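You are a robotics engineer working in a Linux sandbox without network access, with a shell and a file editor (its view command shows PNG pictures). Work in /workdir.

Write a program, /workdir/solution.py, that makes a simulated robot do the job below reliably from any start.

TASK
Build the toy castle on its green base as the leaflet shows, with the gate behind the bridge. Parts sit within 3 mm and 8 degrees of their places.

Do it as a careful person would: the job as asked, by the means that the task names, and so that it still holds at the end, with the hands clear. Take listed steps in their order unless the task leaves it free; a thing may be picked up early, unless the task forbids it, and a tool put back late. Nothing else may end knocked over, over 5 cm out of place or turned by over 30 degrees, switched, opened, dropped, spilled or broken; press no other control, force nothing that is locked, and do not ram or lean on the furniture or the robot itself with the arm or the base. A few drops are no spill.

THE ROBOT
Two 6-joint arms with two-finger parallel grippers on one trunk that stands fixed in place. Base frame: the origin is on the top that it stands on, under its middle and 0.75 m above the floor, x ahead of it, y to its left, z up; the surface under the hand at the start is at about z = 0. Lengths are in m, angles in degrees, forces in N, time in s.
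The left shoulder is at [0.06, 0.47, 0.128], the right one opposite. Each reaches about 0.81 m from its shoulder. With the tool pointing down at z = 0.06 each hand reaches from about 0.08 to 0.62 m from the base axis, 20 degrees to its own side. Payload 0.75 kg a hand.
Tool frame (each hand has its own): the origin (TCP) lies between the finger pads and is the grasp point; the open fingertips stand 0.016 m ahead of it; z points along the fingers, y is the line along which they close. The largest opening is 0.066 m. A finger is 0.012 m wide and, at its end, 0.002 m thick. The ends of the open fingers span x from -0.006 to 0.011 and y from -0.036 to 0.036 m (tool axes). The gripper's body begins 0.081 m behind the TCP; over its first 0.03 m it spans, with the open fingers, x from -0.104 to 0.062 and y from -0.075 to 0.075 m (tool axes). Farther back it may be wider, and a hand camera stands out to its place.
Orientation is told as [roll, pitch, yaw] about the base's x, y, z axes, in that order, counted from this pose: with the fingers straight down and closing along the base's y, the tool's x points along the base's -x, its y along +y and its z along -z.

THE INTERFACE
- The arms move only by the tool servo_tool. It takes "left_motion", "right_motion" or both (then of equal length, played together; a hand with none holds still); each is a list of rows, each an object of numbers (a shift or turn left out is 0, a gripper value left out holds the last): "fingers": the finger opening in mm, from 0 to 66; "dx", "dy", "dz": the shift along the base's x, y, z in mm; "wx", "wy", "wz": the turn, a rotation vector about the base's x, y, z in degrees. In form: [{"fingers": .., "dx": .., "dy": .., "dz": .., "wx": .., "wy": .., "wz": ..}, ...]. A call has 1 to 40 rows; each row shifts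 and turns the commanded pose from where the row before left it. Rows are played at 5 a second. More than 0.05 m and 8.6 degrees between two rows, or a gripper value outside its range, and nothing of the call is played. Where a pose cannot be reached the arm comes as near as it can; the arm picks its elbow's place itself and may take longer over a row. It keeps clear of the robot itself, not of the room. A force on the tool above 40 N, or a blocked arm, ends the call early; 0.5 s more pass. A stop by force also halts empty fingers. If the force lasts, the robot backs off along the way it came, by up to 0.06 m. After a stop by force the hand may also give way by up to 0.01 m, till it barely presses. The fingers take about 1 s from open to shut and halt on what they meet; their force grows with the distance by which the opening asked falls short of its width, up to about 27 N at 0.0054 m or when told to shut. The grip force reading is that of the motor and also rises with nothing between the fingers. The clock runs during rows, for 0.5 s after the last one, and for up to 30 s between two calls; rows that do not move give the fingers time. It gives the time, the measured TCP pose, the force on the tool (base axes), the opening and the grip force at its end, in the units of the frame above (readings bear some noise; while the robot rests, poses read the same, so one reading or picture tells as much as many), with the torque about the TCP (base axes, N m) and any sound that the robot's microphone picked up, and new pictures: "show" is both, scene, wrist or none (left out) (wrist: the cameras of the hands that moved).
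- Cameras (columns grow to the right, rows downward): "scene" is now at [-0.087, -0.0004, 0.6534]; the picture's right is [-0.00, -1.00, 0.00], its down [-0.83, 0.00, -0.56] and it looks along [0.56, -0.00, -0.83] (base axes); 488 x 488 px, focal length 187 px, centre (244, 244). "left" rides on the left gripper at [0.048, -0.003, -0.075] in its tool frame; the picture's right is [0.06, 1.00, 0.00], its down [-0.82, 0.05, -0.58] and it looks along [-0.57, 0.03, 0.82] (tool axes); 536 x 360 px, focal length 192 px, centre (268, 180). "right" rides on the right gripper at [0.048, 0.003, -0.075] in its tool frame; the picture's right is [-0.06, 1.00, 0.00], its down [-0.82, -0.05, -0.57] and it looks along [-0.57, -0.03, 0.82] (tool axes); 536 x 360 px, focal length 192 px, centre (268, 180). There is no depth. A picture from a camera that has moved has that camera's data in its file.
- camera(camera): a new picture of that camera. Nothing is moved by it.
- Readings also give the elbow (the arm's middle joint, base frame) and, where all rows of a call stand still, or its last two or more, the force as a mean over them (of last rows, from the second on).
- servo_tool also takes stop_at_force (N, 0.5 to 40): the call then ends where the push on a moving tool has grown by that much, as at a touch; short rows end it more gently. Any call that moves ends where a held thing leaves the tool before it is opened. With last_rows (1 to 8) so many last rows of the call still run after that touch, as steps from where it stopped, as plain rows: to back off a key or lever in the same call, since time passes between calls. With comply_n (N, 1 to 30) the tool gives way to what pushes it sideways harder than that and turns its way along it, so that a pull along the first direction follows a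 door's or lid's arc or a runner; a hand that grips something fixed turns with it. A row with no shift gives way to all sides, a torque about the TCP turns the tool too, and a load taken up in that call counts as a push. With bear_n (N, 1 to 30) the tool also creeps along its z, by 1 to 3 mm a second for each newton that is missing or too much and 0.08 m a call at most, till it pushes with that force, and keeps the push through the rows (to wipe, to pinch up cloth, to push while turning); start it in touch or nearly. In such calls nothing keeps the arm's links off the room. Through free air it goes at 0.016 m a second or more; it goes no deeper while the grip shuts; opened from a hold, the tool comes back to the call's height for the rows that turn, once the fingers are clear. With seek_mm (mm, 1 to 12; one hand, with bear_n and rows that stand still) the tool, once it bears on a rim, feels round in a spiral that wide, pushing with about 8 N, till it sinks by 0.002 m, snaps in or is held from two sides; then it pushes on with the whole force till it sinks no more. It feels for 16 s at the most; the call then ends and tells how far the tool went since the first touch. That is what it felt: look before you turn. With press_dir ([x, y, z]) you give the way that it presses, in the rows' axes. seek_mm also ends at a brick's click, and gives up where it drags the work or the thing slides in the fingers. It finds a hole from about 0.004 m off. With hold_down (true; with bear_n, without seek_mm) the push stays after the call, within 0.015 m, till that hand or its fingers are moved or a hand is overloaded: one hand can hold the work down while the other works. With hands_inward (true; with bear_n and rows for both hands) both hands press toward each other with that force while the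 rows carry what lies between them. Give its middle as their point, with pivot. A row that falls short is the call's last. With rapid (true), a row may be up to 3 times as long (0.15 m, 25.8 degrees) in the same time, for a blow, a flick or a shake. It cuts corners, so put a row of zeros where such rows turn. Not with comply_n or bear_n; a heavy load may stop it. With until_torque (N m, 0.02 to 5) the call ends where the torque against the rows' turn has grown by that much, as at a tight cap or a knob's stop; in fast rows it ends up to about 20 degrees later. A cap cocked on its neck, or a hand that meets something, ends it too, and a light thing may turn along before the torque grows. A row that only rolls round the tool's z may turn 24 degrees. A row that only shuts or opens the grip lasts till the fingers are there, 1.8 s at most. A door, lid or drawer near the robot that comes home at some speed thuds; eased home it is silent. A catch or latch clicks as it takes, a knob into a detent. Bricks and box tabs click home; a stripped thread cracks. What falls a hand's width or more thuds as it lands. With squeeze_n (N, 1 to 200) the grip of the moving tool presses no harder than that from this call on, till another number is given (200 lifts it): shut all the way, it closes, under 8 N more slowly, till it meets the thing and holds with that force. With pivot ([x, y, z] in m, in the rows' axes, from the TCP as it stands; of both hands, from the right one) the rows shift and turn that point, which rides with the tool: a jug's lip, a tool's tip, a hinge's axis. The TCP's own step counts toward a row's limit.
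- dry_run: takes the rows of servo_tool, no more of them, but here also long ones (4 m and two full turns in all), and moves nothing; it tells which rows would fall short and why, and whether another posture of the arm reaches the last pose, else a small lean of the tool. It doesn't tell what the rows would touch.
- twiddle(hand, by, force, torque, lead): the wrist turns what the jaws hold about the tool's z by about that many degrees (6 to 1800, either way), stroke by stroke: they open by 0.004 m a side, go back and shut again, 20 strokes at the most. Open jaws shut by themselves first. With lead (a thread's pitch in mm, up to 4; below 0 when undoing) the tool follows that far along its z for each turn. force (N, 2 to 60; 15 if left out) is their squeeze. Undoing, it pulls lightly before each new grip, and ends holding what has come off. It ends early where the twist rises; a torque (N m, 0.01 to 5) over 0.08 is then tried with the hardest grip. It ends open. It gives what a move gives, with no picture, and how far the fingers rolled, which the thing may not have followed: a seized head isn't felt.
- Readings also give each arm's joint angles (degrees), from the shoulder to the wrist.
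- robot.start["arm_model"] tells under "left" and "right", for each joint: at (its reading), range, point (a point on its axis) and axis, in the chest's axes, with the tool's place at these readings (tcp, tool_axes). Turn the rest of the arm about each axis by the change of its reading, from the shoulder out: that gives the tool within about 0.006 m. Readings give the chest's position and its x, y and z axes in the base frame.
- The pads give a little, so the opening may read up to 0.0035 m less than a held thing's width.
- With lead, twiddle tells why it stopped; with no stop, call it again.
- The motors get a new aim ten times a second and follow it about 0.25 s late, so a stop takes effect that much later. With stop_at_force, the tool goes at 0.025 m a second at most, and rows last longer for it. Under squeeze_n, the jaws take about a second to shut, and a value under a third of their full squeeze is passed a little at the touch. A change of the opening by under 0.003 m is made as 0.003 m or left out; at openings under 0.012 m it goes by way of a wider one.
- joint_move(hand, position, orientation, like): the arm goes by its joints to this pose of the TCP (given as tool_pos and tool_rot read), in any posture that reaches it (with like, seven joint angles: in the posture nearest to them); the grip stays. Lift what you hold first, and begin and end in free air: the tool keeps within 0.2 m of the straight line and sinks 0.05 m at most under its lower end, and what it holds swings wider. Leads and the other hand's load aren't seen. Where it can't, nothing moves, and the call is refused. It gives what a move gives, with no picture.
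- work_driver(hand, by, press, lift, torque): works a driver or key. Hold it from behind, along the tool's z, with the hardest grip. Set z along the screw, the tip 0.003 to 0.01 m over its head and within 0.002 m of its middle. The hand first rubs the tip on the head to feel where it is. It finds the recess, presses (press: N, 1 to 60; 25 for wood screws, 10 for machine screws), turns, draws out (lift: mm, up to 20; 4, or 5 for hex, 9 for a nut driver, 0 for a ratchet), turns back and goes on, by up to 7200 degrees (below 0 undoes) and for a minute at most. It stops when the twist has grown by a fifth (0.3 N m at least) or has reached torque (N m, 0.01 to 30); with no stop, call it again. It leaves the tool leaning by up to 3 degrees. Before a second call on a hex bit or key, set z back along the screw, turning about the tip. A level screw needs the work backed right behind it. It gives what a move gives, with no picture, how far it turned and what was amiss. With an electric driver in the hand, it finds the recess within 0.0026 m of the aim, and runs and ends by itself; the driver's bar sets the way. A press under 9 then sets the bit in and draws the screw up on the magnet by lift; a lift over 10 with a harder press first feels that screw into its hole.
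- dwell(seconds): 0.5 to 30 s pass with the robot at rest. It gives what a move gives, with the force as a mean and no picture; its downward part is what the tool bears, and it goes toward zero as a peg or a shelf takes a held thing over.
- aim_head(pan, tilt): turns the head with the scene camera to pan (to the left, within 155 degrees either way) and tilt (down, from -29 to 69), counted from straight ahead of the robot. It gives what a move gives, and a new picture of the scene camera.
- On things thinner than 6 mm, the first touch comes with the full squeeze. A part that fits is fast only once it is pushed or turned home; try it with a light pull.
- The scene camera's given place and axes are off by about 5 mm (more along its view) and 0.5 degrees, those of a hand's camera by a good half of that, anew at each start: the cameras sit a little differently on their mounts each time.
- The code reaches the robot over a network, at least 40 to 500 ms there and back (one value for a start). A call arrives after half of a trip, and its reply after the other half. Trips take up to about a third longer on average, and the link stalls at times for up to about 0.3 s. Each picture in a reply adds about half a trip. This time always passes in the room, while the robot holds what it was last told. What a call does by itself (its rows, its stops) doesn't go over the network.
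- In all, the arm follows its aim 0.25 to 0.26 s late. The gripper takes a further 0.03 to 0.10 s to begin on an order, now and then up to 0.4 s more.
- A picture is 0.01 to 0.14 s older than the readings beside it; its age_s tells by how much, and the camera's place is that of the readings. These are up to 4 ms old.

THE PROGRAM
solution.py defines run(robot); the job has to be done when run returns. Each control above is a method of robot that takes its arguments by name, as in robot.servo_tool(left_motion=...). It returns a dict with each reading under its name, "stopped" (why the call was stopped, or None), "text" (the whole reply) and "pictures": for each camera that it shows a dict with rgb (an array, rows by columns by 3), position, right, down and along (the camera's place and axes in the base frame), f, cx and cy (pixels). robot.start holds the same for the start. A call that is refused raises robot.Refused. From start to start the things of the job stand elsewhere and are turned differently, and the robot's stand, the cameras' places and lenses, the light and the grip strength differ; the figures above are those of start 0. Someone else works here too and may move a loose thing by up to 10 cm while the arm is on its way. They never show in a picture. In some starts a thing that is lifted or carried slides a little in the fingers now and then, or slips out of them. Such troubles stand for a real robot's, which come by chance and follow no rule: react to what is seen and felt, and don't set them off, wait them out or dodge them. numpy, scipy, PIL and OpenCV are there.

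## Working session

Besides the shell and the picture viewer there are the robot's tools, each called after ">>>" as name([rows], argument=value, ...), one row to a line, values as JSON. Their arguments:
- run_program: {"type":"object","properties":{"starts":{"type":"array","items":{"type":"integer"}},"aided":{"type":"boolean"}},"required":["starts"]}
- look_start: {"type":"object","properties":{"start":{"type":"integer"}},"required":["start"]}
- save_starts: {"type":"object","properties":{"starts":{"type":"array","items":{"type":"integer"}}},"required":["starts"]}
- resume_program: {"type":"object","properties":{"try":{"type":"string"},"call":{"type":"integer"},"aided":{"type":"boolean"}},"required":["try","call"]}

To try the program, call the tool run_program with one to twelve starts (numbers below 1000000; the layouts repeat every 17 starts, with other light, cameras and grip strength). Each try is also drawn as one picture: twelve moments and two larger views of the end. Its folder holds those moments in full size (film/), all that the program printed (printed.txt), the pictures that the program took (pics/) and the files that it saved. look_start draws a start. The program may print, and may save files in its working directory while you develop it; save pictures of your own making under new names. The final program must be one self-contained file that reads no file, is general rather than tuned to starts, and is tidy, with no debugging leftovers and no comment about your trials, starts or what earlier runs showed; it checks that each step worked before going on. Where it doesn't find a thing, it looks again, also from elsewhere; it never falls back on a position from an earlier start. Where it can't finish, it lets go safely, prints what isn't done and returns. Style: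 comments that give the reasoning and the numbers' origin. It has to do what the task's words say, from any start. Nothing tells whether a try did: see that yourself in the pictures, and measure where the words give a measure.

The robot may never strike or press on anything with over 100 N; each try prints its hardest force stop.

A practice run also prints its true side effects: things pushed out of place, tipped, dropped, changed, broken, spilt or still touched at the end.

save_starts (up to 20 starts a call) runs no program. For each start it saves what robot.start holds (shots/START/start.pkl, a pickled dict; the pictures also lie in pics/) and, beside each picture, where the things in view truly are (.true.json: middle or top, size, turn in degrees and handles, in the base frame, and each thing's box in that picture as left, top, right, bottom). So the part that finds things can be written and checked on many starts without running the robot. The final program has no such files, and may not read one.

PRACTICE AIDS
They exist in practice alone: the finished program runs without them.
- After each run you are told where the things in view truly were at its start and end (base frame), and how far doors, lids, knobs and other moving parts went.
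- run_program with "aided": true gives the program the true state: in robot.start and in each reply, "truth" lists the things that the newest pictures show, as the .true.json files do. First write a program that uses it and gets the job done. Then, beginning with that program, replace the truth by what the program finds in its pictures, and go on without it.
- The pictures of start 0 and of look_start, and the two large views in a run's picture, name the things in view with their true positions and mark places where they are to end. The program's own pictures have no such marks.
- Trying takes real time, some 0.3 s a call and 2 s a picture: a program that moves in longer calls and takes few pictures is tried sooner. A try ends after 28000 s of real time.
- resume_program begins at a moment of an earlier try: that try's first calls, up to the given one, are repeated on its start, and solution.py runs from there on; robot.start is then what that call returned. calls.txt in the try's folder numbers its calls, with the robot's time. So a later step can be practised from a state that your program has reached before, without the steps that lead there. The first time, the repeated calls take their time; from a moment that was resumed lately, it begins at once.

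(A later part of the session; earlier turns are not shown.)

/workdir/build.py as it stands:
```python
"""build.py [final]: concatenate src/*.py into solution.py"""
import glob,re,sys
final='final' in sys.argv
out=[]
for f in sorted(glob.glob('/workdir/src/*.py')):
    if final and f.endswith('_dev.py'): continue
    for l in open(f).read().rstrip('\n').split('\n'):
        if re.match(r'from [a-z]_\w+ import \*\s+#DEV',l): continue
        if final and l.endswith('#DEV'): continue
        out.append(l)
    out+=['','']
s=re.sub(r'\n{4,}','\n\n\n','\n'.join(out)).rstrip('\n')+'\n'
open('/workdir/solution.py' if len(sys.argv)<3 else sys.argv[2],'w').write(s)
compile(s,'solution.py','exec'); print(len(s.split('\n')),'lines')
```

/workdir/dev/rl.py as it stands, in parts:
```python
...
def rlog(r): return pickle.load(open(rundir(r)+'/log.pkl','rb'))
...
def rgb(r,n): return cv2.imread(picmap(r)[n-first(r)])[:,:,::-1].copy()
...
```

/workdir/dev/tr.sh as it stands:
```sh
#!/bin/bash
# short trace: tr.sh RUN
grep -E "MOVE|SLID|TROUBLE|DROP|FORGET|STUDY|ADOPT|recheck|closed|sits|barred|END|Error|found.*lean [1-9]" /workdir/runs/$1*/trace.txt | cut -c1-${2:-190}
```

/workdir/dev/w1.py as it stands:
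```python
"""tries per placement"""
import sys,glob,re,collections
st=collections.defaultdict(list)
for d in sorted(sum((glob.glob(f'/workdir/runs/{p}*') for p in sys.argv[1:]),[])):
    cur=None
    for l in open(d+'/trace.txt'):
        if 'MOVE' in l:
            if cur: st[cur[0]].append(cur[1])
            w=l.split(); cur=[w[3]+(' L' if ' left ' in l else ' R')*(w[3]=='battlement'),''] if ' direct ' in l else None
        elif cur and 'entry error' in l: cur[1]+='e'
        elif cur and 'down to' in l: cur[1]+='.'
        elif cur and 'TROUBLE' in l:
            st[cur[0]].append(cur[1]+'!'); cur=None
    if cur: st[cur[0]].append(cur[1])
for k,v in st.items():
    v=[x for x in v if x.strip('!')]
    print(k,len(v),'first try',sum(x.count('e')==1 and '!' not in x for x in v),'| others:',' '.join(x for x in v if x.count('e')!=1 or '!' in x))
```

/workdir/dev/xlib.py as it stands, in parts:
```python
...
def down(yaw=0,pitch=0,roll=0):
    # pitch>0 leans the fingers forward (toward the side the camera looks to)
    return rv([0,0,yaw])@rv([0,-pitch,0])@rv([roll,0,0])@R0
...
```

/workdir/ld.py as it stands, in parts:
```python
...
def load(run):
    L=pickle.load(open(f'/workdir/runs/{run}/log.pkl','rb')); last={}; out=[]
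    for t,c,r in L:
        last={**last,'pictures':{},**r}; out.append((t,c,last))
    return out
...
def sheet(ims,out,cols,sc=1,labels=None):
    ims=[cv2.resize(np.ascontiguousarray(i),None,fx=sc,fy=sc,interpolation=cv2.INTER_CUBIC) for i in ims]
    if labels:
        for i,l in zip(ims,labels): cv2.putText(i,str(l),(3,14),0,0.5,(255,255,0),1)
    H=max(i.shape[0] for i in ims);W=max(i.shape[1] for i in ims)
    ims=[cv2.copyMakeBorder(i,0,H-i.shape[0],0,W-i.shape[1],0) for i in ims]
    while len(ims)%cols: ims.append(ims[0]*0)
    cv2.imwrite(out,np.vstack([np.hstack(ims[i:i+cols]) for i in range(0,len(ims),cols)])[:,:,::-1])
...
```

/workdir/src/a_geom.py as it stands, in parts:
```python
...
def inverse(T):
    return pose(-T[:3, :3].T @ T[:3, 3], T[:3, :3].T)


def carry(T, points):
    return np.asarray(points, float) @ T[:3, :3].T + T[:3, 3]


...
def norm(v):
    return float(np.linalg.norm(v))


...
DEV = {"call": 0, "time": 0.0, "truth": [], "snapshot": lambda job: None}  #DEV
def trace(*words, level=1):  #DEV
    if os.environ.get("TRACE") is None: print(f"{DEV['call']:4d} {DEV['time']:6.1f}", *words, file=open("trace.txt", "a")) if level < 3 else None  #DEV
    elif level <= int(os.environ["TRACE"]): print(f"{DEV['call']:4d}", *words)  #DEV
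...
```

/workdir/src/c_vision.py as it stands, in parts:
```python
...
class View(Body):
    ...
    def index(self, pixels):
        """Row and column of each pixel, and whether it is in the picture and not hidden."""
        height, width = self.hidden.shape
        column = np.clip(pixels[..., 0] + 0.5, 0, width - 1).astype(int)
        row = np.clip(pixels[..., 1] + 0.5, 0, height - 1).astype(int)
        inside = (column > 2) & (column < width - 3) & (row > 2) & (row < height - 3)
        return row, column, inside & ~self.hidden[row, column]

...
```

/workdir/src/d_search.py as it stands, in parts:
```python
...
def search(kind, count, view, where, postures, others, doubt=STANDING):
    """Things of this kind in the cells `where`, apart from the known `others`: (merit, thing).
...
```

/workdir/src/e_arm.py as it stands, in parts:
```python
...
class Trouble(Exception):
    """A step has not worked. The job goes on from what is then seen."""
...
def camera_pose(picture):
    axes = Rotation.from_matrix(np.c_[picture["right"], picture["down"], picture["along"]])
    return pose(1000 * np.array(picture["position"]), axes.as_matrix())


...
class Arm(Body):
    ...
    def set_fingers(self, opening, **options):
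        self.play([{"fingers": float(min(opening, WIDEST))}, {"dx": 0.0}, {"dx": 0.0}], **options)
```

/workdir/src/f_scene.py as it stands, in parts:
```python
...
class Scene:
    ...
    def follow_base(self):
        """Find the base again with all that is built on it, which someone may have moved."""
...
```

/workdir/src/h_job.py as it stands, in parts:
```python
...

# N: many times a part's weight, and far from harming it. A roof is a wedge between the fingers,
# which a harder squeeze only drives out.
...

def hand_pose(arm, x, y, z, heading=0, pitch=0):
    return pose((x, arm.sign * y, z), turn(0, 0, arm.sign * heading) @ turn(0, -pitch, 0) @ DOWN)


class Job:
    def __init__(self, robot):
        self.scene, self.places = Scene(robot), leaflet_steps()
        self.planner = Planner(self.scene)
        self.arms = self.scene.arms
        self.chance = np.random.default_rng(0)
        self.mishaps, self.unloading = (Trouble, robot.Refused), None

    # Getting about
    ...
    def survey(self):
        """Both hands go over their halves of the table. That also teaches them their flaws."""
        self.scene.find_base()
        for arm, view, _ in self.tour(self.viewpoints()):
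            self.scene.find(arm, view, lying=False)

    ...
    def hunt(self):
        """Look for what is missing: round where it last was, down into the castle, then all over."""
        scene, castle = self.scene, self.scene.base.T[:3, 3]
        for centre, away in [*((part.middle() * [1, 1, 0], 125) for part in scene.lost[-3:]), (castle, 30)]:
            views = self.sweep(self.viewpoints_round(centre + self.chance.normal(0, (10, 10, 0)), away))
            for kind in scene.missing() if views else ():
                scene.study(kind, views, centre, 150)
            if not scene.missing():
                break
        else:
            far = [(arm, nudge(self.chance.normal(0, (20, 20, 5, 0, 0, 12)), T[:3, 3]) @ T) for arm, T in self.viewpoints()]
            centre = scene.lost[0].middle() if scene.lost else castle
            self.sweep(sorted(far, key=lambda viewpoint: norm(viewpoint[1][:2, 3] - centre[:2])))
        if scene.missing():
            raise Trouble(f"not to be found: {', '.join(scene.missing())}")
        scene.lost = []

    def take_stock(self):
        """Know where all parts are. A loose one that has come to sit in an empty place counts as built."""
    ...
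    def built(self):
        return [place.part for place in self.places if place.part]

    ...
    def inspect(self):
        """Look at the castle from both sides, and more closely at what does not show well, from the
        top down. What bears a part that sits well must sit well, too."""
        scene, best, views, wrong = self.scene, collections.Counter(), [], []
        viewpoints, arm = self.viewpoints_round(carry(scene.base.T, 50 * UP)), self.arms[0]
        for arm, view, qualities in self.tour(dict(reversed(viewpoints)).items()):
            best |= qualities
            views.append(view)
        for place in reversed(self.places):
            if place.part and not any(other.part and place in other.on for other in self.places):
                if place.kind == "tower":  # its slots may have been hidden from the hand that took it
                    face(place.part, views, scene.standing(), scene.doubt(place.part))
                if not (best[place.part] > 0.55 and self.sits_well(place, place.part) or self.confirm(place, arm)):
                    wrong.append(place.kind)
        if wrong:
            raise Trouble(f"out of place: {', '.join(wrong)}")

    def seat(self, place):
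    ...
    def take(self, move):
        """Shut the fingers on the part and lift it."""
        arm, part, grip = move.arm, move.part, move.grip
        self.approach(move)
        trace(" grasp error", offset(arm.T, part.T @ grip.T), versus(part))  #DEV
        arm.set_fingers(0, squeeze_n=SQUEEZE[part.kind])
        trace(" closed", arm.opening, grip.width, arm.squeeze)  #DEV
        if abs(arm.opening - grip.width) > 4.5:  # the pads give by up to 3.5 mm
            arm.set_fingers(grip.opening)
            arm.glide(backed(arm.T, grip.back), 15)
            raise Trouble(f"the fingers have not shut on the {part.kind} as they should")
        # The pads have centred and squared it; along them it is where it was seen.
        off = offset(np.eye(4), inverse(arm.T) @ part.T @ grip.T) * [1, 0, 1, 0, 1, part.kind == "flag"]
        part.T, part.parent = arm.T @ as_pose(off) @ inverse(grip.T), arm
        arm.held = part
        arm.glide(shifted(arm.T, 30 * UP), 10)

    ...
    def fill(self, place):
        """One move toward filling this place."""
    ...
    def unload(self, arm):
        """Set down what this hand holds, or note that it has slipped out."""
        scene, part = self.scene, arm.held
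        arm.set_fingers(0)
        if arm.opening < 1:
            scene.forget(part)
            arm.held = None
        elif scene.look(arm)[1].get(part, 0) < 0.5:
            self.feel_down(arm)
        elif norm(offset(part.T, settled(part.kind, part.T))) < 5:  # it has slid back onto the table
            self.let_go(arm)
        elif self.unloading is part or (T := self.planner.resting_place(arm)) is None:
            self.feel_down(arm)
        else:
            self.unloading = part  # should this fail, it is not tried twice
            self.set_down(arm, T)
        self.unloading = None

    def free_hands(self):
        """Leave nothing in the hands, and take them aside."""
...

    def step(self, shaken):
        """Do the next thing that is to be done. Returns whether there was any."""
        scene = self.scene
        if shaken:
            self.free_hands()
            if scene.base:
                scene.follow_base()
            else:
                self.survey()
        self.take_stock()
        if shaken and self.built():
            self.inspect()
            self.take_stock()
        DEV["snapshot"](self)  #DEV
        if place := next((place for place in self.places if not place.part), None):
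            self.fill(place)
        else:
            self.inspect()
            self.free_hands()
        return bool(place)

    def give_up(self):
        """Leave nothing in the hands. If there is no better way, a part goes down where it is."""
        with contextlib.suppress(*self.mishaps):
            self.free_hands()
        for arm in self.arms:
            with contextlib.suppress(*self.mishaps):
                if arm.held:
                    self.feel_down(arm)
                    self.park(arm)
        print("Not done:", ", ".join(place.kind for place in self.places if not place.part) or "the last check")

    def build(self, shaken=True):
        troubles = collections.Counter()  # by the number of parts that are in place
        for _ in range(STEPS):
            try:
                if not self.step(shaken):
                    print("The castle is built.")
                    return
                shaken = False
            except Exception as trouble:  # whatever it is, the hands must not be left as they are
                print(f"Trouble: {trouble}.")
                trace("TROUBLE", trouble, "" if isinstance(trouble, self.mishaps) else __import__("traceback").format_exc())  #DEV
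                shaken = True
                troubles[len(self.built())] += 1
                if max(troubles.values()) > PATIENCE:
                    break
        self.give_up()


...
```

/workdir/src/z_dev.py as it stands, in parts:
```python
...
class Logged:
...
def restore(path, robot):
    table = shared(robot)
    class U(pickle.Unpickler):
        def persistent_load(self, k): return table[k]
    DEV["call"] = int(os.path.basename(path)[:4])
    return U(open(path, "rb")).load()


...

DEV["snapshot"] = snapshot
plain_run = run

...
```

```bash
cd /workdir && python - <<'EOF'
p='src/h_job.py'; s=open(p).read()
a=s.index("# N: many times a part's weight"); b=s.index('def hand_pose')
s=s[:a]+'''# N: many times a part's weight, and far from harming it. A roof is a wedge between the fingers: a
# light squeeze may let it slide and a hard one drive it out, so after a slip the other is tried.
SQUEEZE, ROOF_SQUEEZES = 20.0, (18.0, 12.0)
TRIES = 10      # at one peg or slot, or at finding a move that the robot allows
PATIENCE = 10   # troubles with no more parts in place than before; a vain search counts thrice
STEPS = 150     # moves in all: 15 parts, some twice, and room for taking the castle down again


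class NotFound(Trouble):
    """The whole table has been searched in vain."""


'''+s[b:]
s=s.replace('''        self.mishaps, self.unloading = (Trouble, robot.Refused), None
''','''        self.mishaps, self.unloading, self.roof_slips = (Trouble, robot.Refused), None, 0
''')
s=s.replace('squeeze_n=SQUEEZE[part.kind])','squeeze_n=ROOF_SQUEEZES[self.roof_slips % 2] if part.kind == "roof" else SQUEEZE)')
s=s.replace('''        scene, part = self.scene, arm.held
        arm.set_fingers(0)
''','''        scene, part = self.scene, arm.held
        self.roof_slips += part.kind == "roof"
        arm.set_fingers(0)
''')
s=s.replace('''raise Trouble(f"not to be found''','''raise NotFound(f"not to be found''')
s=s.replace('''troubles[len(self.built())] += 1''','''troubles[len(self.built())] += 3 if isinstance(trouble, NotFound) else 1''')
open(p,'w').write(s)
p='src/z_dev.py'; s=open(p).read()
s=s.replace('''    return U(open(path, "rb")).load()''','''    job = U(open(path, "rb")).load()
    job.__dict__.setdefault("roof_slips", 0)
    return job''')
s=s.replace('''DEV["snapshot"] = snapshot''','''DEV["snapshot"] = snapshot
if os.path.exists("/workdir/resume.txt"): PATIENCE = 5''')
open(p,'w').write(s)
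EOF
python build.py; echo "/workdir/tmp/snap_026_start28/0521.pkl shaken" > resume.txt
```

```text
2305 lines
```

>>> resume_program(try="026_start28", call=521, aided=true)

```text
start 28: the program ran to its end; ended at 1139 s after 222 calls; force stops 0; side effects: none; picture: runs/028_start28/film.png
truly, at the start (base frame, m): castle base middle [0.352, 0.013, 0.013], turned -90.0 degrees; grey tower middle [0.164, 0.116, 0.035], turned -65.0 degrees; cream turret middle [0.291, 0.215, 0.035], turned -61.0 degrees; brown roof middle [0.318, -0.212, 0.05], turned -55.0 degrees; grey tower middle [0.174, 0.275, 0.035], turned 50.0 degrees; cream turret middle [0.334, 0.316, 0.035], turned -103.0 degrees; brown roof middle [0.323, -0.332, 0.05], turned -60.0 degrees; grey tower middle [0.251, 0.438, 0.035], turned 147.0 degrees; cream turret middle [0.367, 0.421, 0.035], turned -79.0 degrees; brown roof middle [0.43, -0.465, 0.05], turned -32.0 degrees; beige gate middle [0.127, -0.137, 0.029], turned -56.0 degrees; grey battlement middle [0.224, -0.242, 0.029], turned -72.0 degrees; grey battlement middle [0.176, -0.357, 0.029], turned -68.0 degrees; white keep middle [0.419, 0.219, 0.07], turned -108.0 degrees; red flag middle [0.518, 0.254, 0.035], turned -63.0 degrees; brown bridge middle [0.466, -0.183, 0.009], turned -117.0 degrees
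truly, at the end (base frame, m): castle base middle [0.353, 0.012, 0.013], turned -90.0 degrees; grey tower middle [0.312, 0.082, 0.047], turned -90.0 degrees; cream turret middle [0.31, -0.061, 0.109], turned -90.0 degrees; brown roof middle [0.318, -0.212, 0.05], turned -55.0 degrees; grey tower middle [0.434, 0.012, 0.047], turned 150.0 degrees; cream turret middle [0.31, 0.086, 0.109], turned -30.0 degrees; brown roof middle [0.323, -0.332, 0.05], turned -60.0 degrees; grey tower middle [0.312, -0.058, 0.047], turned 30.0 degrees; cream turret middle [0.438, 0.012, 0.109], turned -90.0 degrees; brown roof middle [0.43, -0.465, 0.05], turned -32.0 degrees; beige gate middle [0.31, 0.011, 0.041], turned -90.0 degrees; grey battlement middle [0.374, -0.025, 0.041], turned -150.0 degrees; grey battlement middle [0.374, 0.049, 0.041], turned -30.0 degrees; white keep middle [0.346, 0.038, 0.086], turned -95.0 degrees; brown bridge middle [0.272, 0.012, 0.021], turned -90.0 degrees
Trouble: not to be found: flag.
Trouble: not to be found: flag.
Not done: flag, roof, roof, roof
```

```bash
cd /workdir; grep -v "  look\| look \|settle\|sits" runs/028_start28/trace.txt | cut -c1-170 | awk '!/   study/ || / q 0\.[5-9]/' | head -70; grep "  look\| look " runs/028_start28/trace.txt | grep -o "^ *[0-9]*\|keep:[0-9./]*\|flag:[0-9./]*" | tr '\n' ' ' | cut -c1-1500
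```

```text
 527  732.9 base [355.3   19.28   0.09] 0.47261125254800906 (2.3 7.3 0.1 | 0.5)
 543  760.0    study flag q 0.50 ev 4 tint 0.54 at [351.59 -16.35  49.04] up [0.16 0.03 0.99] low 11.1 False False
 543  760.0    study flag q 0.52 ev 9 tint 0.49 at [356.13 -29.55  50.52] up [0.15 0.36 0.92] low 12.4 False True
 543  760.0    study flag q 0.50 ev 3 tint 0.74 at [355.48 -20.68  38.08] up [ 0.17 -0.84  0.52] low 8.6 False True
 543  760.0    study flag q 0.50 ev 0 tint 0.19 at [353.96 -27.02   8.78] up [ 0.19 -0.97 -0.13] low -0.0 True True
 543  760.0   STUDY flag 150 nothing
 563  806.5    study flag q 0.50 ev 0 tint 0.00 at [339.89 139.86  38.71] up [-0.1   0.65  0.76] low 5.7 False False
 563  806.5    study flag q 0.61 ev 5 tint 0.10 at [331.24 153.48  20.85] up [-0.38  0.92 -0.06] low 11.0 False False
 563  806.5   STUDY flag 150 nothing
 623  922.4   recheck roof [ 324.64 -207.17   -0.01] 0.45 -> 0.00 tint 0.96 [0. 0. 0. 0. 0. 0.]
 632  939.0 TROUBLE not to be found: flag 
 638  945.4 base [355.37  18.93   0.1 ] 0.32046536877844817 (2.4 6.9 0.1 | 0.3)
 653  971.4    study flag q 0.53 ev 8 tint 0.62 at [349.78 -21.79  48.55] up [0.13 0.12 0.98] low 10.9 False False
 653  971.4   STUDY flag 150 nothing
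 672 1017.6    study flag q 0.54 ev 1 tint 0.09 at [341.81 128.67  46.14] up [-0.26 -0.18  0.95] low 11.7 False False
 672 1017.6    study flag q 0.65 ev 1 tint 0.00 at [342.6  147.34  44.27] up [0.46 0.43 0.78] low 5.6 False True
 672 1017.6    study flag q 0.68 ev 1 tint 0.00 at [322.26 129.55  42.21] up [-0.33  0.17 -0.93] low 11.9 False False
 672 1017.6    study flag q 0.75 ev 0 tint 0.10 at [344.77 138.53  31.86] up [ 0.03 -0.47 -0.88] low -0.4 False True
 672 1017.6   STUDY flag 150 nothing
 723 1107.8   recheck roof [ 323.4  -205.81   -0.01] 0.49 -> 0.00 tint 0.95 [0. 0. 0. 0. 0. 0.]
 738 1131.6 TROUBLE not to be found: flag 
 743 1138.6 END cpu 76.54433576
 530 keep:0.16/221  530  533 keep:0.27/208  533  536 keep:0.18/254  536  543 keep:0.17/295  543  550 keep:0.16/329  550  553 keep:0.14/341  553  556 keep:0.21/364  556  563 keep:0.07/320  563  569 keep:0.11/223  569  575 keep:0.11/75  575  578 keep:0.16/210  578  584  587 keep:0.13/542  587  593 keep:0.32/344  593  599 keep:0.21/397  599  605  608 keep:0.12/337  608  614  617  623 keep:0.19/181  623  626 keep:0.18/198  626  632  641 keep:0.13/300  641  644 keep:0.28/217  644  647 keep:0.25/217  647  653 keep:0.16/229  653  660 keep:0.14/312  660  663 keep:0.13/344  663  666 keep:0.25/335  666  672 keep:0.08/333  672  675 keep:0.12/254  675  681 keep:0.20/179  681  684  690  696  699 keep:0.15/496  699  699  699  705  708 keep:0.12/99  708  711  717  723 keep:0.09/115  723  729  732  738 
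```

```bash
cd /workdir && python - <<'EOF'
p='src/h_job.py'; s=open(p).read()
s=s.replace('''        """Look at the castle from both sides, and more closely at what does not show well, from the
        top down. What bears a part that sits well must sit well, too."""''','''        """Look at the castle from both sides, and more closely at what does not show well, from the
        top down. What bears a part that sits well must sit well, too. Returns what is out of place."""''')
s=s.replace('''        if wrong:
            raise Trouble(f"out of place: {', '.join(wrong)}")
''','''        return wrong
''')
a=s.index("    def step(self"); b=s.index('    def give_up')
s=s[:a]+'''    def step(self, shaken):
        """Do the next thing that is to be done, and return whether there was any. After a trouble,
        nothing is taken for granted."""
        scene = self.scene
        if shaken:
            self.free_hands()
            if scene.base:
                scene.follow_base()
            else:
                self.survey()
            if self.built():
                self.inspect()
        self.take_stock()
        DEV["snapshot"](self)  #DEV
        if place := next((place for place in self.places if not place.part), None):
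            self.fill(place)
        elif wrong := self.inspect():
            raise Trouble(f"out of place: {', '.join(wrong)}")
        else:
            self.free_hands()
        return bool(place)

'''+s[b:]
open(p,'w').write(s)
EOF
python build.py
```

```text
2305 lines
```

>>> resume_program(try="026_start28", call=521, aided=true)

```text
start 28: the program ran to its end; ended at 2204 s after 994 calls; force stops 0; side effects: none; picture: runs/029_start28/film.png
truly, at the start (base frame, m): castle base middle [0.352, 0.013, 0.013], turned -90.0 degrees; grey tower middle [0.164, 0.116, 0.035], turned -65.0 degrees; cream turret middle [0.291, 0.215, 0.035], turned -61.0 degrees; brown roof middle [0.318, -0.212, 0.05], turned -55.0 degrees; grey tower middle [0.174, 0.275, 0.035], turned 50.0 degrees; cream turret middle [0.334, 0.316, 0.035], turned -103.0 degrees; brown roof middle [0.323, -0.332, 0.05], turned -60.0 degrees; grey tower middle [0.251, 0.438, 0.035], turned 147.0 degrees; cream turret middle [0.367, 0.421, 0.035], turned -79.0 degrees; brown roof middle [0.43, -0.465, 0.05], turned -32.0 degrees; beige gate middle [0.127, -0.137, 0.029], turned -56.0 degrees; grey battlement middle [0.224, -0.242, 0.029], turned -72.0 degrees; grey battlement middle [0.176, -0.357, 0.029], turned -68.0 degrees; white keep middle [0.419, 0.219, 0.07], turned -108.0 degrees; red flag middle [0.518, 0.254, 0.035], turned -63.0 degrees; brown bridge middle [0.466, -0.183, 0.009], turned -117.0 degrees
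truly, at the end (base frame, m): castle base middle [0.353, 0.012, 0.013], turned -90.0 degrees; grey tower middle [0.312, 0.081, 0.047], turned -90.0 degrees; cream turret middle [0.311, -0.062, 0.109], turned 30.0 degrees; brown roof middle [0.31, 0.084, 0.169], turned -120.0 degrees; grey tower middle [0.434, 0.012, 0.047], turned 151.0 degrees; cream turret middle [0.437, 0.011, 0.109], turned 91.0 degrees; brown roof middle [0.31, -0.062, 0.169], turned -120.0 degrees; grey tower middle [0.313, -0.058, 0.047], turned 30.0 degrees; cream turret middle [0.31, 0.085, 0.109], turned -151.0 degrees; brown roof middle [0.438, 0.011, 0.169], turned -60.0 degrees; beige gate middle [0.31, 0.012, 0.041], turned -89.0 degrees; grey battlement middle [0.374, -0.025, 0.041], turned 29.0 degrees; grey battlement middle [0.373, 0.048, 0.041], turned 150.0 degrees; white keep middle [0.353, 0.011, 0.082], turned 30.0 degrees; red flag middle [0.354, 0.002, 0.175], turned -88.0 degrees; brown bridge middle [0.272, 0.011, 0.021], turned -90.0 degrees
Trouble: things are not where they were, near the flag.
Trouble: the right arm cannot reach that far.
Trouble: the roof is not where the fingers are to shut.
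The castle is built.
```

```bash
cd /workdir; bash dev/tr.sh 029_start28 150 | grep -v "sits\|closed" | sed 's/start pitch.*\] w/w/' | cut -c1-150; python dev/w1.py 029
```

```text
 551  769.0   FORGET keep [355.88  19.19  12.08]
 588  836.8   STUDY keep 150 [286] at [348.13  44.81  85.67] up [ 0.11 -0.37  0.92] low 13.6
 588  836.8   STUDY flag 150 nothing
 608  892.8   STUDY flag 150 nothing
 626  939.0   STUDY flag 150 [48] at [351.06 -17.77  50.26] up [0.16 0.07 0.99] low 12.4
 632  959.3 MOVE keep lean 22>0 w 34.2 left detour cost 1.9 from [355.41  19.04  21.94] to [270. 200.   0.] pitch [-0. -0.] 
 665 1002.3 MOVE turret lean 0>0 w 52.2 left detour cost 1.0 from [311.07  91.71  73.93] to [190. 160.   0.] pitch [15. -0.]
 691 1033.4   recheck flag [348.58 -14.48  14.32] 0.39 -> 0.00 tint 0.25 [0. 0. 0. 0. 0. 0.]
 699 1047.0 MOVE turret lean 0>0 w 52.2 right detour cost 0.7 from [314.11 -56.01  74.01] to [ 230. -160.    0.] pitch [15. 
 732 1094.0 MOVE turret lean 0>0 w 52.2 left detour cost 1.0 from [441.12  20.1   74.04] to [470. 180.   0.] pitch [22.5 -0.
 760 1130.2 MOVE bridge lean 0>0 w 43.6 left detour cost 2.5 from [275.61  16.05  12.05] to [150.  20.   0.] pitch [15. -0.]
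 766 1139.1   recheck flag [349.07 -13.89  16.54] 0.32 -> 0.67 tint 0.38 [-2.17  2.17 -2.7   5.38  0.35  2.93]
 797 1181.3 MOVE battlement lean 0>0 w 11.8 left detour cost 0.2 from [376.41  54.97  11.68] to [370. 240.   0.] pitch [ 7.5 -
 803 1192.4   recheck roof [ 325.8  -208.46   -0.01] 0.49 -> 0.00 tint 0.93 [0. 0. 0. 0. 0. 0.]
 837 1243.1 MOVE battlement lean 0>0 w 11.8 right detour cost 1.1 from [377.13 -19.88  11.89] to [ 450. -180.    0.] pitch [
 842 1252.9   recheck flag [347.95 -14.12  15.59] 0.28 -> 0.58 tint 0.55 [ 2.12 -3.08 -0.69  1.57 -1.69 -6.76]
 847 1260.3   SLID battlement [-0.26 -0.71 -6.83 -0.58  0.08 -0.22]
 847 1260.3   recheck flag [349.9  -19.5   18.37] 0.26 -> 0.69 tint 0.53 [ -2.91   0.95  -1.52 -14.79   3.81  -5.73]
 868 1295.5 MOVE gate lean 0>0 w 11.8 left detour cost 1.1 from [312.78  17.43  11.49] to [170. -80.   0.] pitch [15. -0.] g
 873 1304.1   recheck flag [346.99 -18.55  16.85] 0.38 -> 0.00 tint 0.44 [0. 0. 0. 0. 0. 0.]
 875 1306.7   recheck flag [346.99 -18.55  16.85] 0.33 -> 0.58 tint 0.38 [ -0.49   5.45  -0.69  11.02   1.45 -11.33]
 881 1315.7   recheck roof [ 325.97 -208.24   -0.01] 0.41 -> 0.00 tint 0.90 [0. 0. 0. 0. 0. 0.]
 898 1339.5   recheck flag [346.3  -13.8   16.05] 0.35 -> 0.83 tint 0.54 [-3.29 -2.44 -0.76  4.51  1.61  0.63]
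 901 1346.2 MOVE flag lean 1>0 w 14.5 left detour cost 3.3 from [343.01 -16.24  15.29] to [ 110. -180.    0.] pitch [22.5 -0
 906 1352.8   recheck flag [342.86 -15.93  14.84] 0.48 -> 0.67 tint 0.54 [ 5.14  0.43 -5.72  3.97 -2.38 13.22]
 908 1355.5 TROUBLE things are not where they were, near the flag 
 932 1393.2 MOVE flag lean 2>0 w 14.5 right detour cost 10.8 from [346.66 -15.34   9.85] to [ 430. -260.    0.] pitch [-7.5 
 937 1402.7 TROUBLE the right arm cannot reach that far 
 956 1435.9 MOVE flag lean 0>0 w 14.5 left detour cost 4.6 from [346.89 -17.13  10.08] to [ 110. -180.    0.] pitch [30. -0.
 976 1459.8   recheck gate [167.51 -79.83  -0.  ] 0.12 -> 0.89 tint 0.95 [1.48 1.34 0.03 0.02 0.03 0.35]
 993 1481.0 MOVE gate lean 0>0 w 11.8 right direct cost 0.5 from [168.78 -78.63   0.03] to [313.1   17.55  12.07] pitch [15.
1020 1516.4 MOVE battlement lean 0>0 w 11.8 right direct cost 0.4 from [ 449.56 -181.13    0.  ] to [376.52 -18.52  12.16] p
1027 1528.7   recheck base [354.73  18.1    0.09] 0.49 -> 0.95 tint 0.99 [-2.35 -3.3  -0.1   0.04 -0.02  0.19]
1034 1539.7   recheck keep [268.84 200.45  -0.  ] 0.24 -> 0.77 tint 0.91 [-2.71  1.48  0.    0.   -0.   -0.52]
1052 1563.2 MOVE battlement lean 0>0 w 11.8 left direct cost 0.2 from [367.3  239.15  -0.01] to [373.15  51.94  11.99] pitch
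1056 1568.5   recheck keep [265.72 201.53  -0.  ] 0.44 -> 0.75 tint 0.71 [ 3.29 -1.11  0.03  0.05 -0.01  0.04]
1073 1593.2   recheck turret [ 231.32 -157.49    0.02] 0.39 -> 0.94 tint 0.00 [-1.43 -6.22 -0.   -0.02 -0.    1.61]
1076 1597.2   SLID battlement [ 1.96 -0.74 -0.04 -1.   -2.74 -0.07]
1100 1624.4 MOVE keep lean 0>0 w 34.2 left direct cost 0.3 from [268.84 200.54   0.03] to [353.64  15.69  12.05] pitch [22.5
1135 1670.6 MOVE bridge lean 0>0 w 43.6 left direct cost 2.9 from [144.11  19.14  -0.  ] to [274.2   15.65  12.07] pitch [22
1162 1710.7 MOVE turret lean 0>0 w 52.2 left direct cost 2.7 from [189.51 158.84   0.  ] to [439.1   19.54  73.8 ] pitch [30
1229 1799.9 MOVE turret lean 0>0 w 52.2 right direct cost 0.7 from [ 230.14 -161.68    0.02] to [313.15 -57.3   73.97] pitch
1263 1843.5 MOVE turret lean 0>0 w 52.2 left direct cost 0.7 from [466.22 178.42   0.01] to [308.31  89.18  73.75] pitch [15
1290 1880.4   recheck flag [ 108.34 -181.19   -0.  ] 0.43 -> 0.00 tint 0.81 [0. 0. 0. 0. 0. 0.]
1300 1891.8 MOVE flag lean 0>0 w 14.5 right direct cost 2.9 from [ 108.4  -181.55   -0.  ] to [353.78  15.95 139.95] pitch [14.9
1316 1917.1   SLID flag [ 0.15 -0.52  0.88  0.37 -1.49  4.22]
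1330 1935.4 MOVE roof lean 0>0 w 45 right direct cost 1.9 from [ 325.   -208.81   -0.02] to [308.76  87.9  118.76] pitch [29
1358 1974.7 MOVE roof lean 0>0 w 45 right direct cost 2.3 from [ 331.14 -329.4    -0.01] to [437.83  17.68 118.83] pitch [29
1363 1984.8   recheck roof [ 331.14 -329.4    -0.01] 0.12 -> 0.00 tint 0.03 [0. 0. 0. 0. 0. 0.]
1363 1984.8   FORGET roof [ 331.14 -329.4    -0.01]
1363 1984.8 TROUBLE the roof is not where the fingers are to shut 
1417 2060.7   STUDY roof 35 [251, 248, 248, 247, 252, 258, 251] at [ 398.02 -356.92   49.49] up [-0.  0.  1.] low -0.0
1420 2071.1 MOVE roof lean 0>0 w 45 right direct cost 2.4 from [ 442.29 -462.62   -0.01] to [440.7   19.24 118.84] pitch [29
1448 2109.8 MOVE roof lean 0>0 w 45 right direct cost 0.2 from [ 398.25 -357.2    -0.01] to [314.52 -54.87 118.96] pitch [22
1515 2203.7 END cpu 203.403650829
gate 1 first try 1 | others: 
battlement R 1 first try 1 | others: 
battlement L 1 first try 0 | others: e.e.e..
keep 1 first try 1 | others: 
bridge 1 first try 1 | others: 
turret 3 first try 2 | others: e.e.e.e.
flag 1 first try 1 | others: 
roof 3 first try 3 | others: 
```

View /workdir/runs/029_start28/film.png

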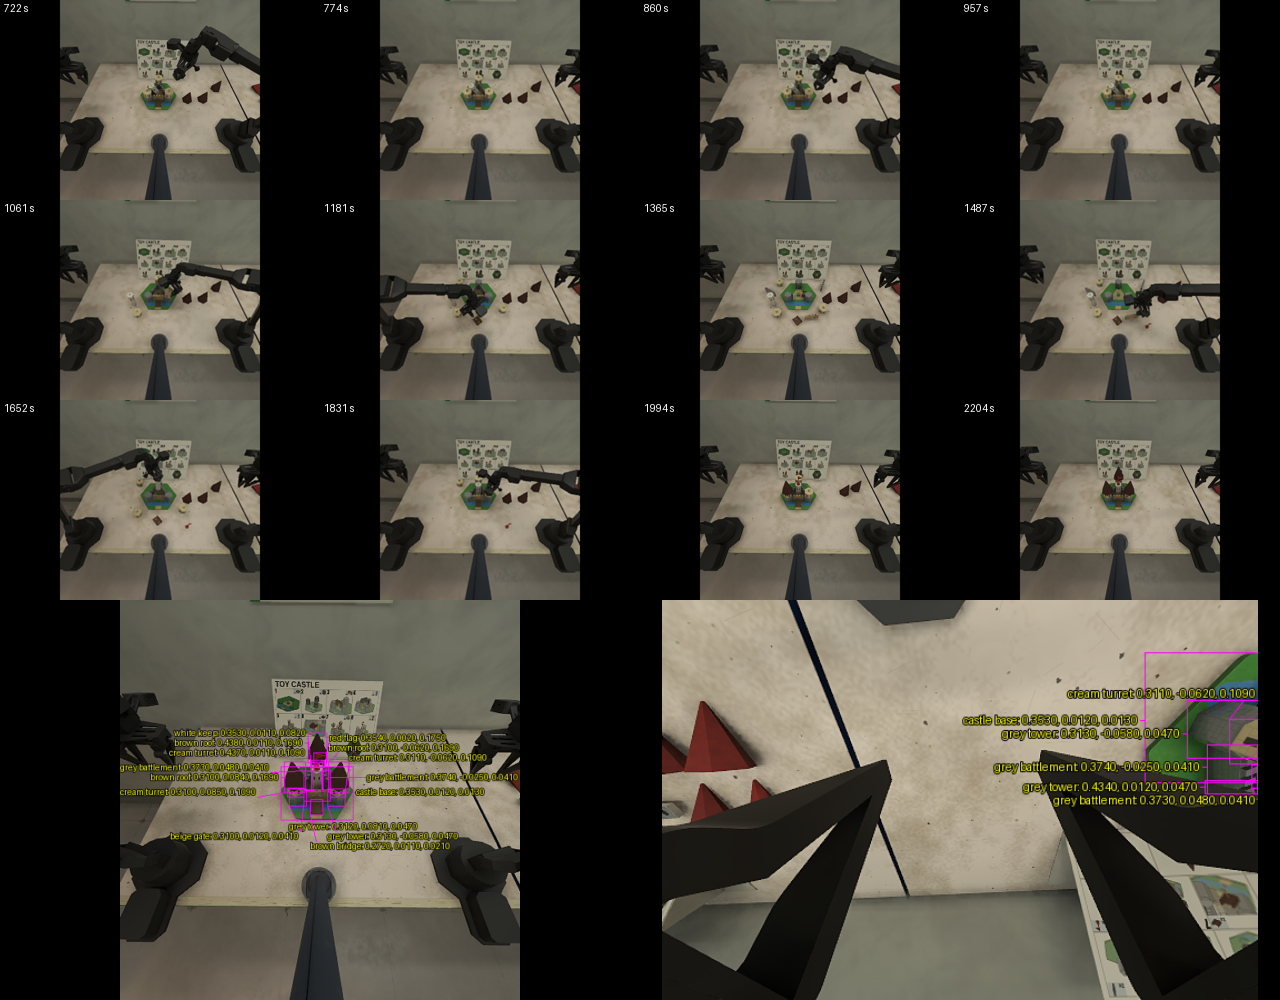

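```bash
cd /workdir/dev && python - <<'EOF'
from off import *
from rl import *
r='026_start28'; L=rlog(r); best=[]
for c,(n,kw,rep) in enumerate(L[:700]):
    if n=='camera' and kw['camera']!='scene':
        pic=list(rep['pictures'].values())[0]; T=camera_pose(pic); l=carry(inverse(T),[600,10,130])
        if l[2]>50 and abs(l[0]/l[2])<0.6 and abs(l[1]/l[2])<0.7: best.append((norm(l),c))
best.sort(); print(best[:6])
ims=[cv2.resize((255*(rgb(r,c)/255)**0.7).astype('u1'),None,fx=1.5,fy=1.5,interpolation=cv2.INTER_CUBIC)[::-1,::-1].copy() for _,c in best[:4]]
ld.sheet(ims,'/workdir/tmp/a.png',2)
EOF
```

```text
[(241.32424246229385, 84), (242.0629876705646, 75), (245.58823261711868, 72), (264.5735436509101, 88), (266.71366669145397, 636), (290.8141330815955, 196)]
```

View /workdir/tmp/a.png

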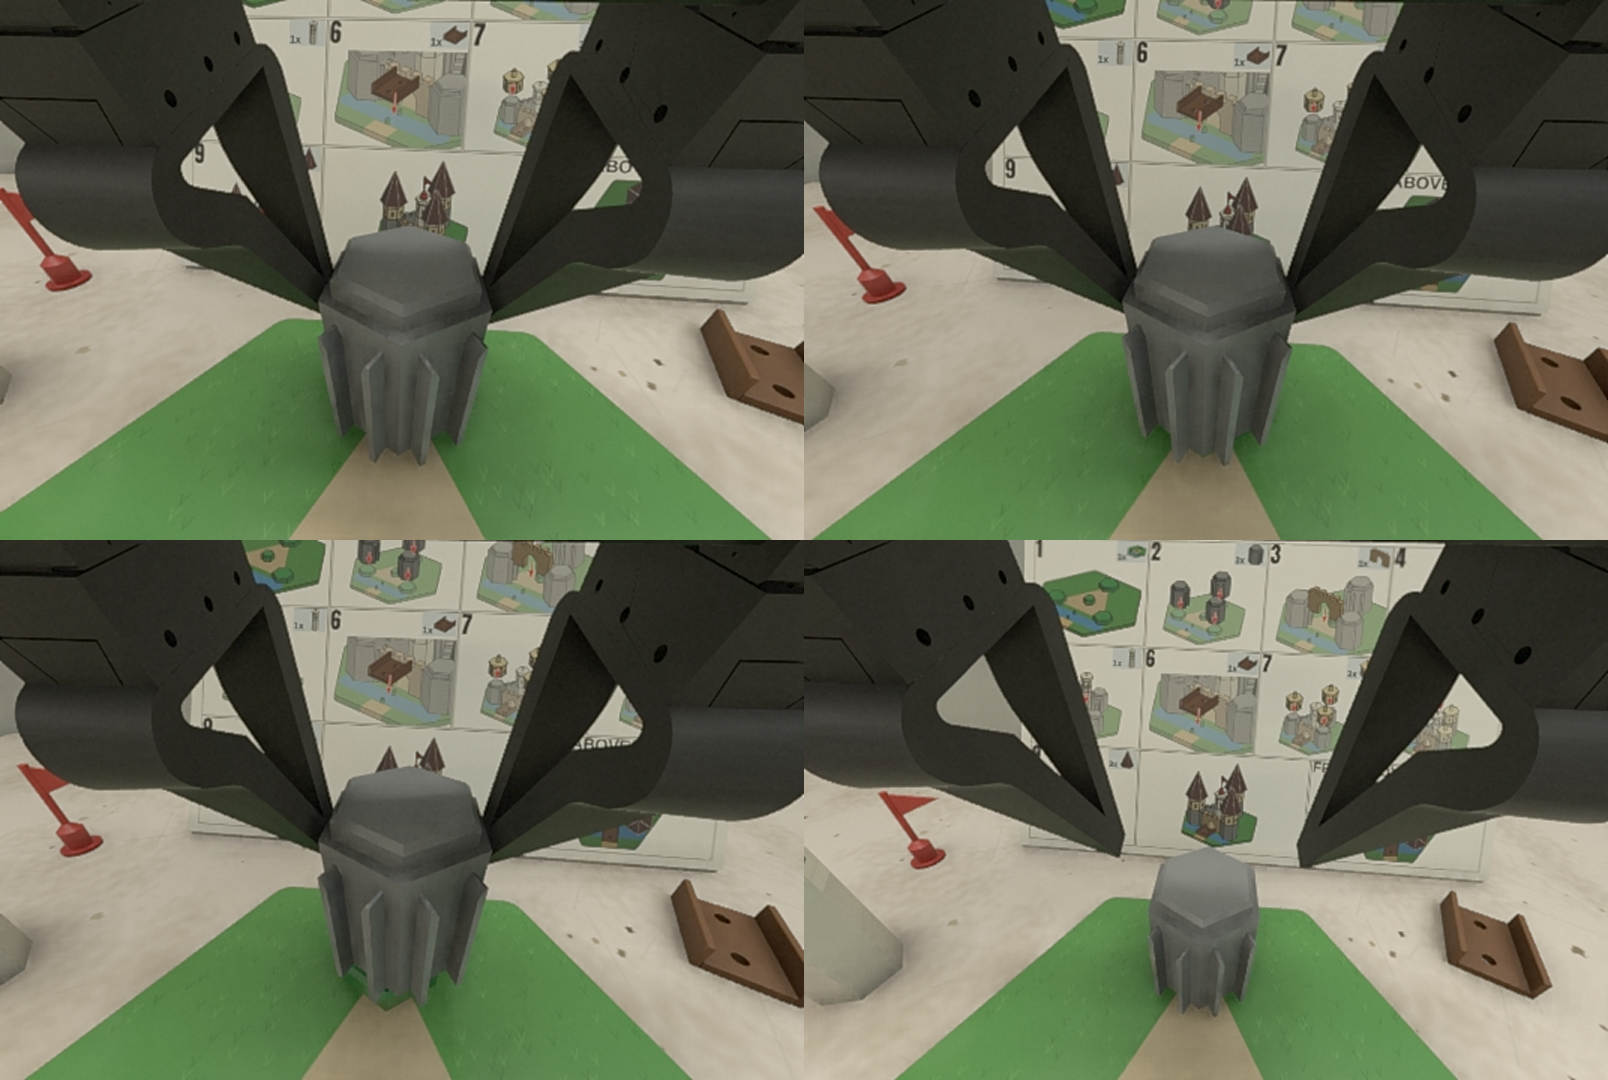

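```bash
cd /workdir && rm -f resume.txt; cat > dev/w4.py <<'EOF'
"""placements that took several tries: seen and true misses"""
import sys,glob,re
for d in sorted(sum((glob.glob(f'/workdir/runs/{p}*') for p in sys.argv[2:]),[])):
    blocks=[]
    for l in open(d+'/trace.txt'):
        if 'MOVE' in l: blocks.append([l])
        elif blocks: blocks[-1].append(l)
    for b in blocks:
        if ' direct ' in b[0] and sum('entry error' in l for l in b)>=int(sys.argv[1]):
            w=b[0].split(); print(d[-11:],w[0],w[3],'left' if ' left ' in b[0] else 'right',b[0][b[0].index(' to '):].strip()[:60])
            rel=''
            for l in b:
                if ' look ' in l:
                    m=re.search(r'base:\S+\(([^)]*)\)',l); h=re.search(r'\*:(\S+?)\(([^)]*)\)',l)
                    if m and h:
                        B=[float(x) for x in m[1].replace('|','').split()]; H=[float(x) for x in h[2].replace('|','').split()]
                        rel='bias %.1f %.1f %.1f | %.1f q %s'%(*[a-c for a,c in zip(H,B)],h[1])
                elif 'entry error' in l or 'is at' in l: print('   ',l[12:].strip()[:90].ljust(84),rel)
EOF
python dev/w4.py 3 026 029
```

```text
026_start19 339 turret left to [451.51  13.46  73.8 ] pitch [45.02  0.  ] grip cost 0
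    entry error [-0.14  0.03 -0.66 -0.06  0.13 -0.18] aside [0. 0. 0.]                   bias 0.2 0.5 0.3 | -0.9 q 0.90/845
    is at 0 [ 1.31 -0.78  5.7  -0.38  0.39  0.38]                                        bias 0.2 0.5 0.3 | -0.9 q 0.90/845
    entry error [-0.27 -0.22 -0.3  -0.12  0.18  0.04] aside [ 0.01 -0.04  0.  ]          bias 0.2 0.5 0.3 | -0.9 q 0.90/845
    is at 0 [ 1.79 -1.86  6.97 -0.4  -0.21  0.34]                                        bias 0.2 0.5 0.3 | -0.9 q 0.90/845
    entry error [-0.52 -0.12 -0.23  0.09  0.16 -0.03] aside [0.21 0.13 0.  ]             bias 1.9 0.2 0.6 | -0.4 q 0.88/836
    is at 0 [ 1.85 -2.15  7.1  -0.51  0.18  0.38]                                        bias 1.9 0.2 0.6 | -0.4 q 0.88/836
    entry error [0.53 0.32 0.19 0.12 0.12 0.15] aside [-0.2  -0.08  0.  ]                bias 1.6 0.4 -0.1 | -0.4 q 0.88/835
    is at 0 [ 1.08 -0.71  5.35 -0.48  0.64  0.51]                                        bias 1.6 0.4 -0.1 | -0.4 q 0.88/835
    entry error [ 0.64  0.44  1.41 -0.21  0.01 -0.07] aside [-0.84 -0.11  0.  ]          bias 1.1 -0.2 0.1 | -0.5 q 0.87/851
    is at 0 [ 0.61 -0.82  0.29 -0.27  0.2   0.35]                                        bias 1.1 -0.2 0.1 | -0.5 q 0.87/851
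026_start20 183 battlement right to [342.45 -33.08  12.03] pitch [ 7.5 -0. ] grip cost 0
    entry error [ 1.22 -0.56 -0.46  0.01 -0.02  0.  ] aside [0. 0. 0.]                   bias 0.4 0.0 -0.0 | -0.1 q 0.82/532
    is at 54.8 [-1.22 -0.3   3.97 -1.66  3.55  0.11]                                     bias -2.2 -0.9 2.8 | -0.1 q 0.80/545
    entry error [ 0.06 -0.36 -0.12 -0.11 -0.01  0.05] aside [0.59 0.32 0.  ]             bias -0.3 -0.1 0.4 | 0.6 q 0.83/557
    is at 54.8 [ 3.39  2.6   3.94  1.64 -3.23 -0.09]                                     bias 2.3 1.0 2.8 | 0.7 q 0.78/555
    entry error [ 0.33  0.55 -0.04  0.26 -0.08 -0.06] aside [0.01 0.   0.  ]             bias 0.6 0.3 -0.2 | 0.8 q 0.82/549
    is at 54.8 [ 0.54  1.11  0.8  -0.35 -0.02  0.11]                                     bias 0.6 -0.6 -0.3 | 0.0 q 0.82/556
    is at 48.3 [ 0.56  1.19  6.88  0.24 -0.27  0.02]                                     bias 0.6 0.5 0.2 | -0.1 q 0.81/552
    entry error [ 0.42 -0.16  1.34  0.08 -0.04  0.09] aside [ 0.03 -0.03  0.  ]          bias 0.6 -0.4 -0.2 | 0.8 q 0.83/532
    is at 54.8 [-1.77 -0.95  4.01 -1.75  3.45  0.14]                                     bias -1.7 -0.6 2.8 | 0.0 q 0.81/540
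    entry error [-0.63  0.24  0.13  0.04 -0.14 -0.12] aside [0.63 0.29 0.  ]             bias -0.3 -0.8 -0.3 | 0.0 q 0.79/564
    is at 54.8 [ 4.33  3.24  5.2   1.17 -1.78 -0.16]                                     bias 1.3 0.6 2.0 | 0.9 q 0.78/578
    entry error [ 1.81  0.02  0.44  0.22 -0.2  -0.12] aside [0.14 0.03 0.  ]             bias 0.6 0.4 0.0 | -0.1 q 0.80/598
    is at 54.8 [-1.81 -0.71  4.12 -1.53  3.63 -0.07]                                     bias -1.7 -1.3 3.0 | 0.0 q 0.82/558
    entry error [-0.99  0.22  0.69  0.19 -0.03 -0.14] aside [0.73 0.35 0.  ]             bias 0.0 0.6 -0.4 | 0.7 q 0.76/552
    is at 54.8 [-1.04 -0.79  0.87 -0.18  0.65 -0.17]                                     bias -1.1 -0.4 -0.3 | 0.8 q 0.79/519
    is at 48.3 [ 1.25 -0.22  0.68 -0.06  0.06 -0.81]                                     bias -0.7 0.1 0.1 | 0.4 q 0.79/517
026_start28 289 keep left to [355.96  20.25  12.03] pitch [15.06  0.  ] grip cost 0
    entry error [-0.08  0.67  0.55  0.16  0.03  0.22] aside [0. 0. 0.]                   bias 0.5 0.3 0.3 | 0.0 q 0.77/692
    is at 0 [ 0.01 -0.47  4.   -0.01  0.35  0.25]                                        bias 0.0 0.5 0.0 | 0.3 q 0.80/721
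    entry error [ 0.43 -0.29  0.51 -0.01 -0.01  0.12] aside [ 0.01 -0.01  0.  ]          bias 0.1 0.6 0.2 | 0.2 q 0.78/682
    is at 0 [ 0.58 -0.51  4.29 -0.12 -0.08  0.29]                                        bias 0.5 0.5 0.2 | 0.3 q 0.76/719
    entry error [ 0.12 -0.14 -0.37 -0.05  0.02 -0.05] aside [ 0.02 -0.09  0.  ]          bias 0.0 0.1 0.9 | 0.3 q 0.79/705
    is at 0 [-0.07 -0.42  0.62  0.88  0.72 -0.24]                                        bias -0.1 1.6 0.6 | -0.2 q 0.81/747
026_start28 466 flag left to [355.44  17.49 139.99] pitch [15.08 -0.  ] grip cost 0
    entry error [-0.22  0.13 -0.25  0.24 -0.02 -0.04] aside [0. 0. 0.]                   bias 1.2 1.0 0.3 | -0.9 q 0.88/355
    is at 0 [-0.26  1.35  5.87 18.81  5.91 -1.36]                                        bias -2.6 12.1 10.8 | -0.3 q 0.84/371
    entry error [-0.06 -0.36  0.43 -0.25  0.01 -0.06] aside [0.1  0.08 0.  ]             bias 0.4 0.7 -0.1 | -1.0 q 0.88/376
    is at 0 [ 0.23 -2.97  5.31 -0.37 -0.12  0.14]                                        bias 0.3 -0.3 0.2 | -0.9 q 0.86/376
    entry error [ 0.03 -0.23 -0.26 -0.19 -0.17 -0.12] aside [-0.15 -0.06  0.  ]          bias 0.3 -0.6 -0.2 | -0.8 q 0.87/379
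    is at 0 [-0.14 -1.61  0.81 -0.31  0.02 -0.18]                                        bias 1.0 -0.9 -0.3 | -1.2 q 0.83/379
029_start28 1052 battlement left to [373.15  51.94  11.99] pitch [ 7.5 -0. ] grip cost 0
    entry error [ 0.2  -0.47  0.36 -0.04  0.04  0.02] aside [0. 0. 0.]                   bias -0.8 0.3 -0.6 | 0.0 q 0.82/489
    is at 54.8 [ 2.9  -2.62  3.68 -1.39 -3.   -0.15]                                     bias 0.9 0.3 2.5 | -0.1 q 0.84/517
    entry error [-0.06 -0.29  0.15  0.07  0.07 -0.06] aside [-0.57  0.31  0.  ]          bias -0.5 1.0 -0.6 | 0.2 q 0.83/503
    is at 54.8 [ 2.24 -2.56  4.84 -1.07 -1.23  0.15]                                     bias 0.3 0.4 0.6 | 0.2 q 0.79/545
    entry error [ 1.44 -1.02  0.22 -0.23 -0.12 -0.16] aside [-0.98  0.53  0.  ]          bias 0.0 0.4 -0.5 | -0.1 q 0.82/545
    is at 54.8 [ 0.21 -0.84 -0.17  0.25 -0.48  0.  ]                                     bias 0.2 1.1 -0.4 | 0.1 q 0.82/471
    is at 48.3 [-0.42 -0.47  2.25 -0.1   0.12 -0.02]                                     bias -0.5 0.2 -0.4 | 0.2 q 0.83/451
029_start28 1162 turret left to [439.1   19.54  73.8 ] pitch [30.07 -0.01] grip cost 0
    entry error [-0.33  0.85  0.33  0.23 -0.08 -0.09] aside [0. 0. 0.]                   bias 1.3 2.4 0.3 | -0.6 q 0.84/760
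    is at 0 [ 1.54 -2.07  6.86 -0.09 -0.26  0.34]                                        bias 0.5 2.9 0.7 | 0.0 q 0.81/779
    entry error [-0.53 -0.08  0.06 -0.02  0.06 -0.23] aside [ 0.11 -0.05  0.  ]          bias 0.6 2.2 0.4 | 0.0 q 0.83/764
    is at 0 [ 1.21 -1.14  5.86 -0.05 -0.04  0.38]                                        bias 0.3 3.1 -0.3 | -0.4 q 0.82/766
    entry error [-0.66  0.02  0.39 -0.11  0.    0.15] aside [ 0.2  -0.01  0.  ]          bias -0.2 2.7 0.6 | -1.0 q 0.84/805
    is at 0 [ 1.15 -2.36  7.53 -0.49 -0.39  0.25]                                        bias 1.2 3.1 0.3 | -0.7 q 0.82/795
    entry error [ 0.22  0.18 -1.35 -0.    0.05 -0.26] aside [-0.12 -0.12  0.  ]          bias 0.3 2.8 0.8 | -0.8 q 0.79/778
    is at 0 [-0.38 -0.64  0.94  0.09  0.04  0.2 ]                                        bias 0.6 3.0 0.8 | -0.6 q 0.79/720
```

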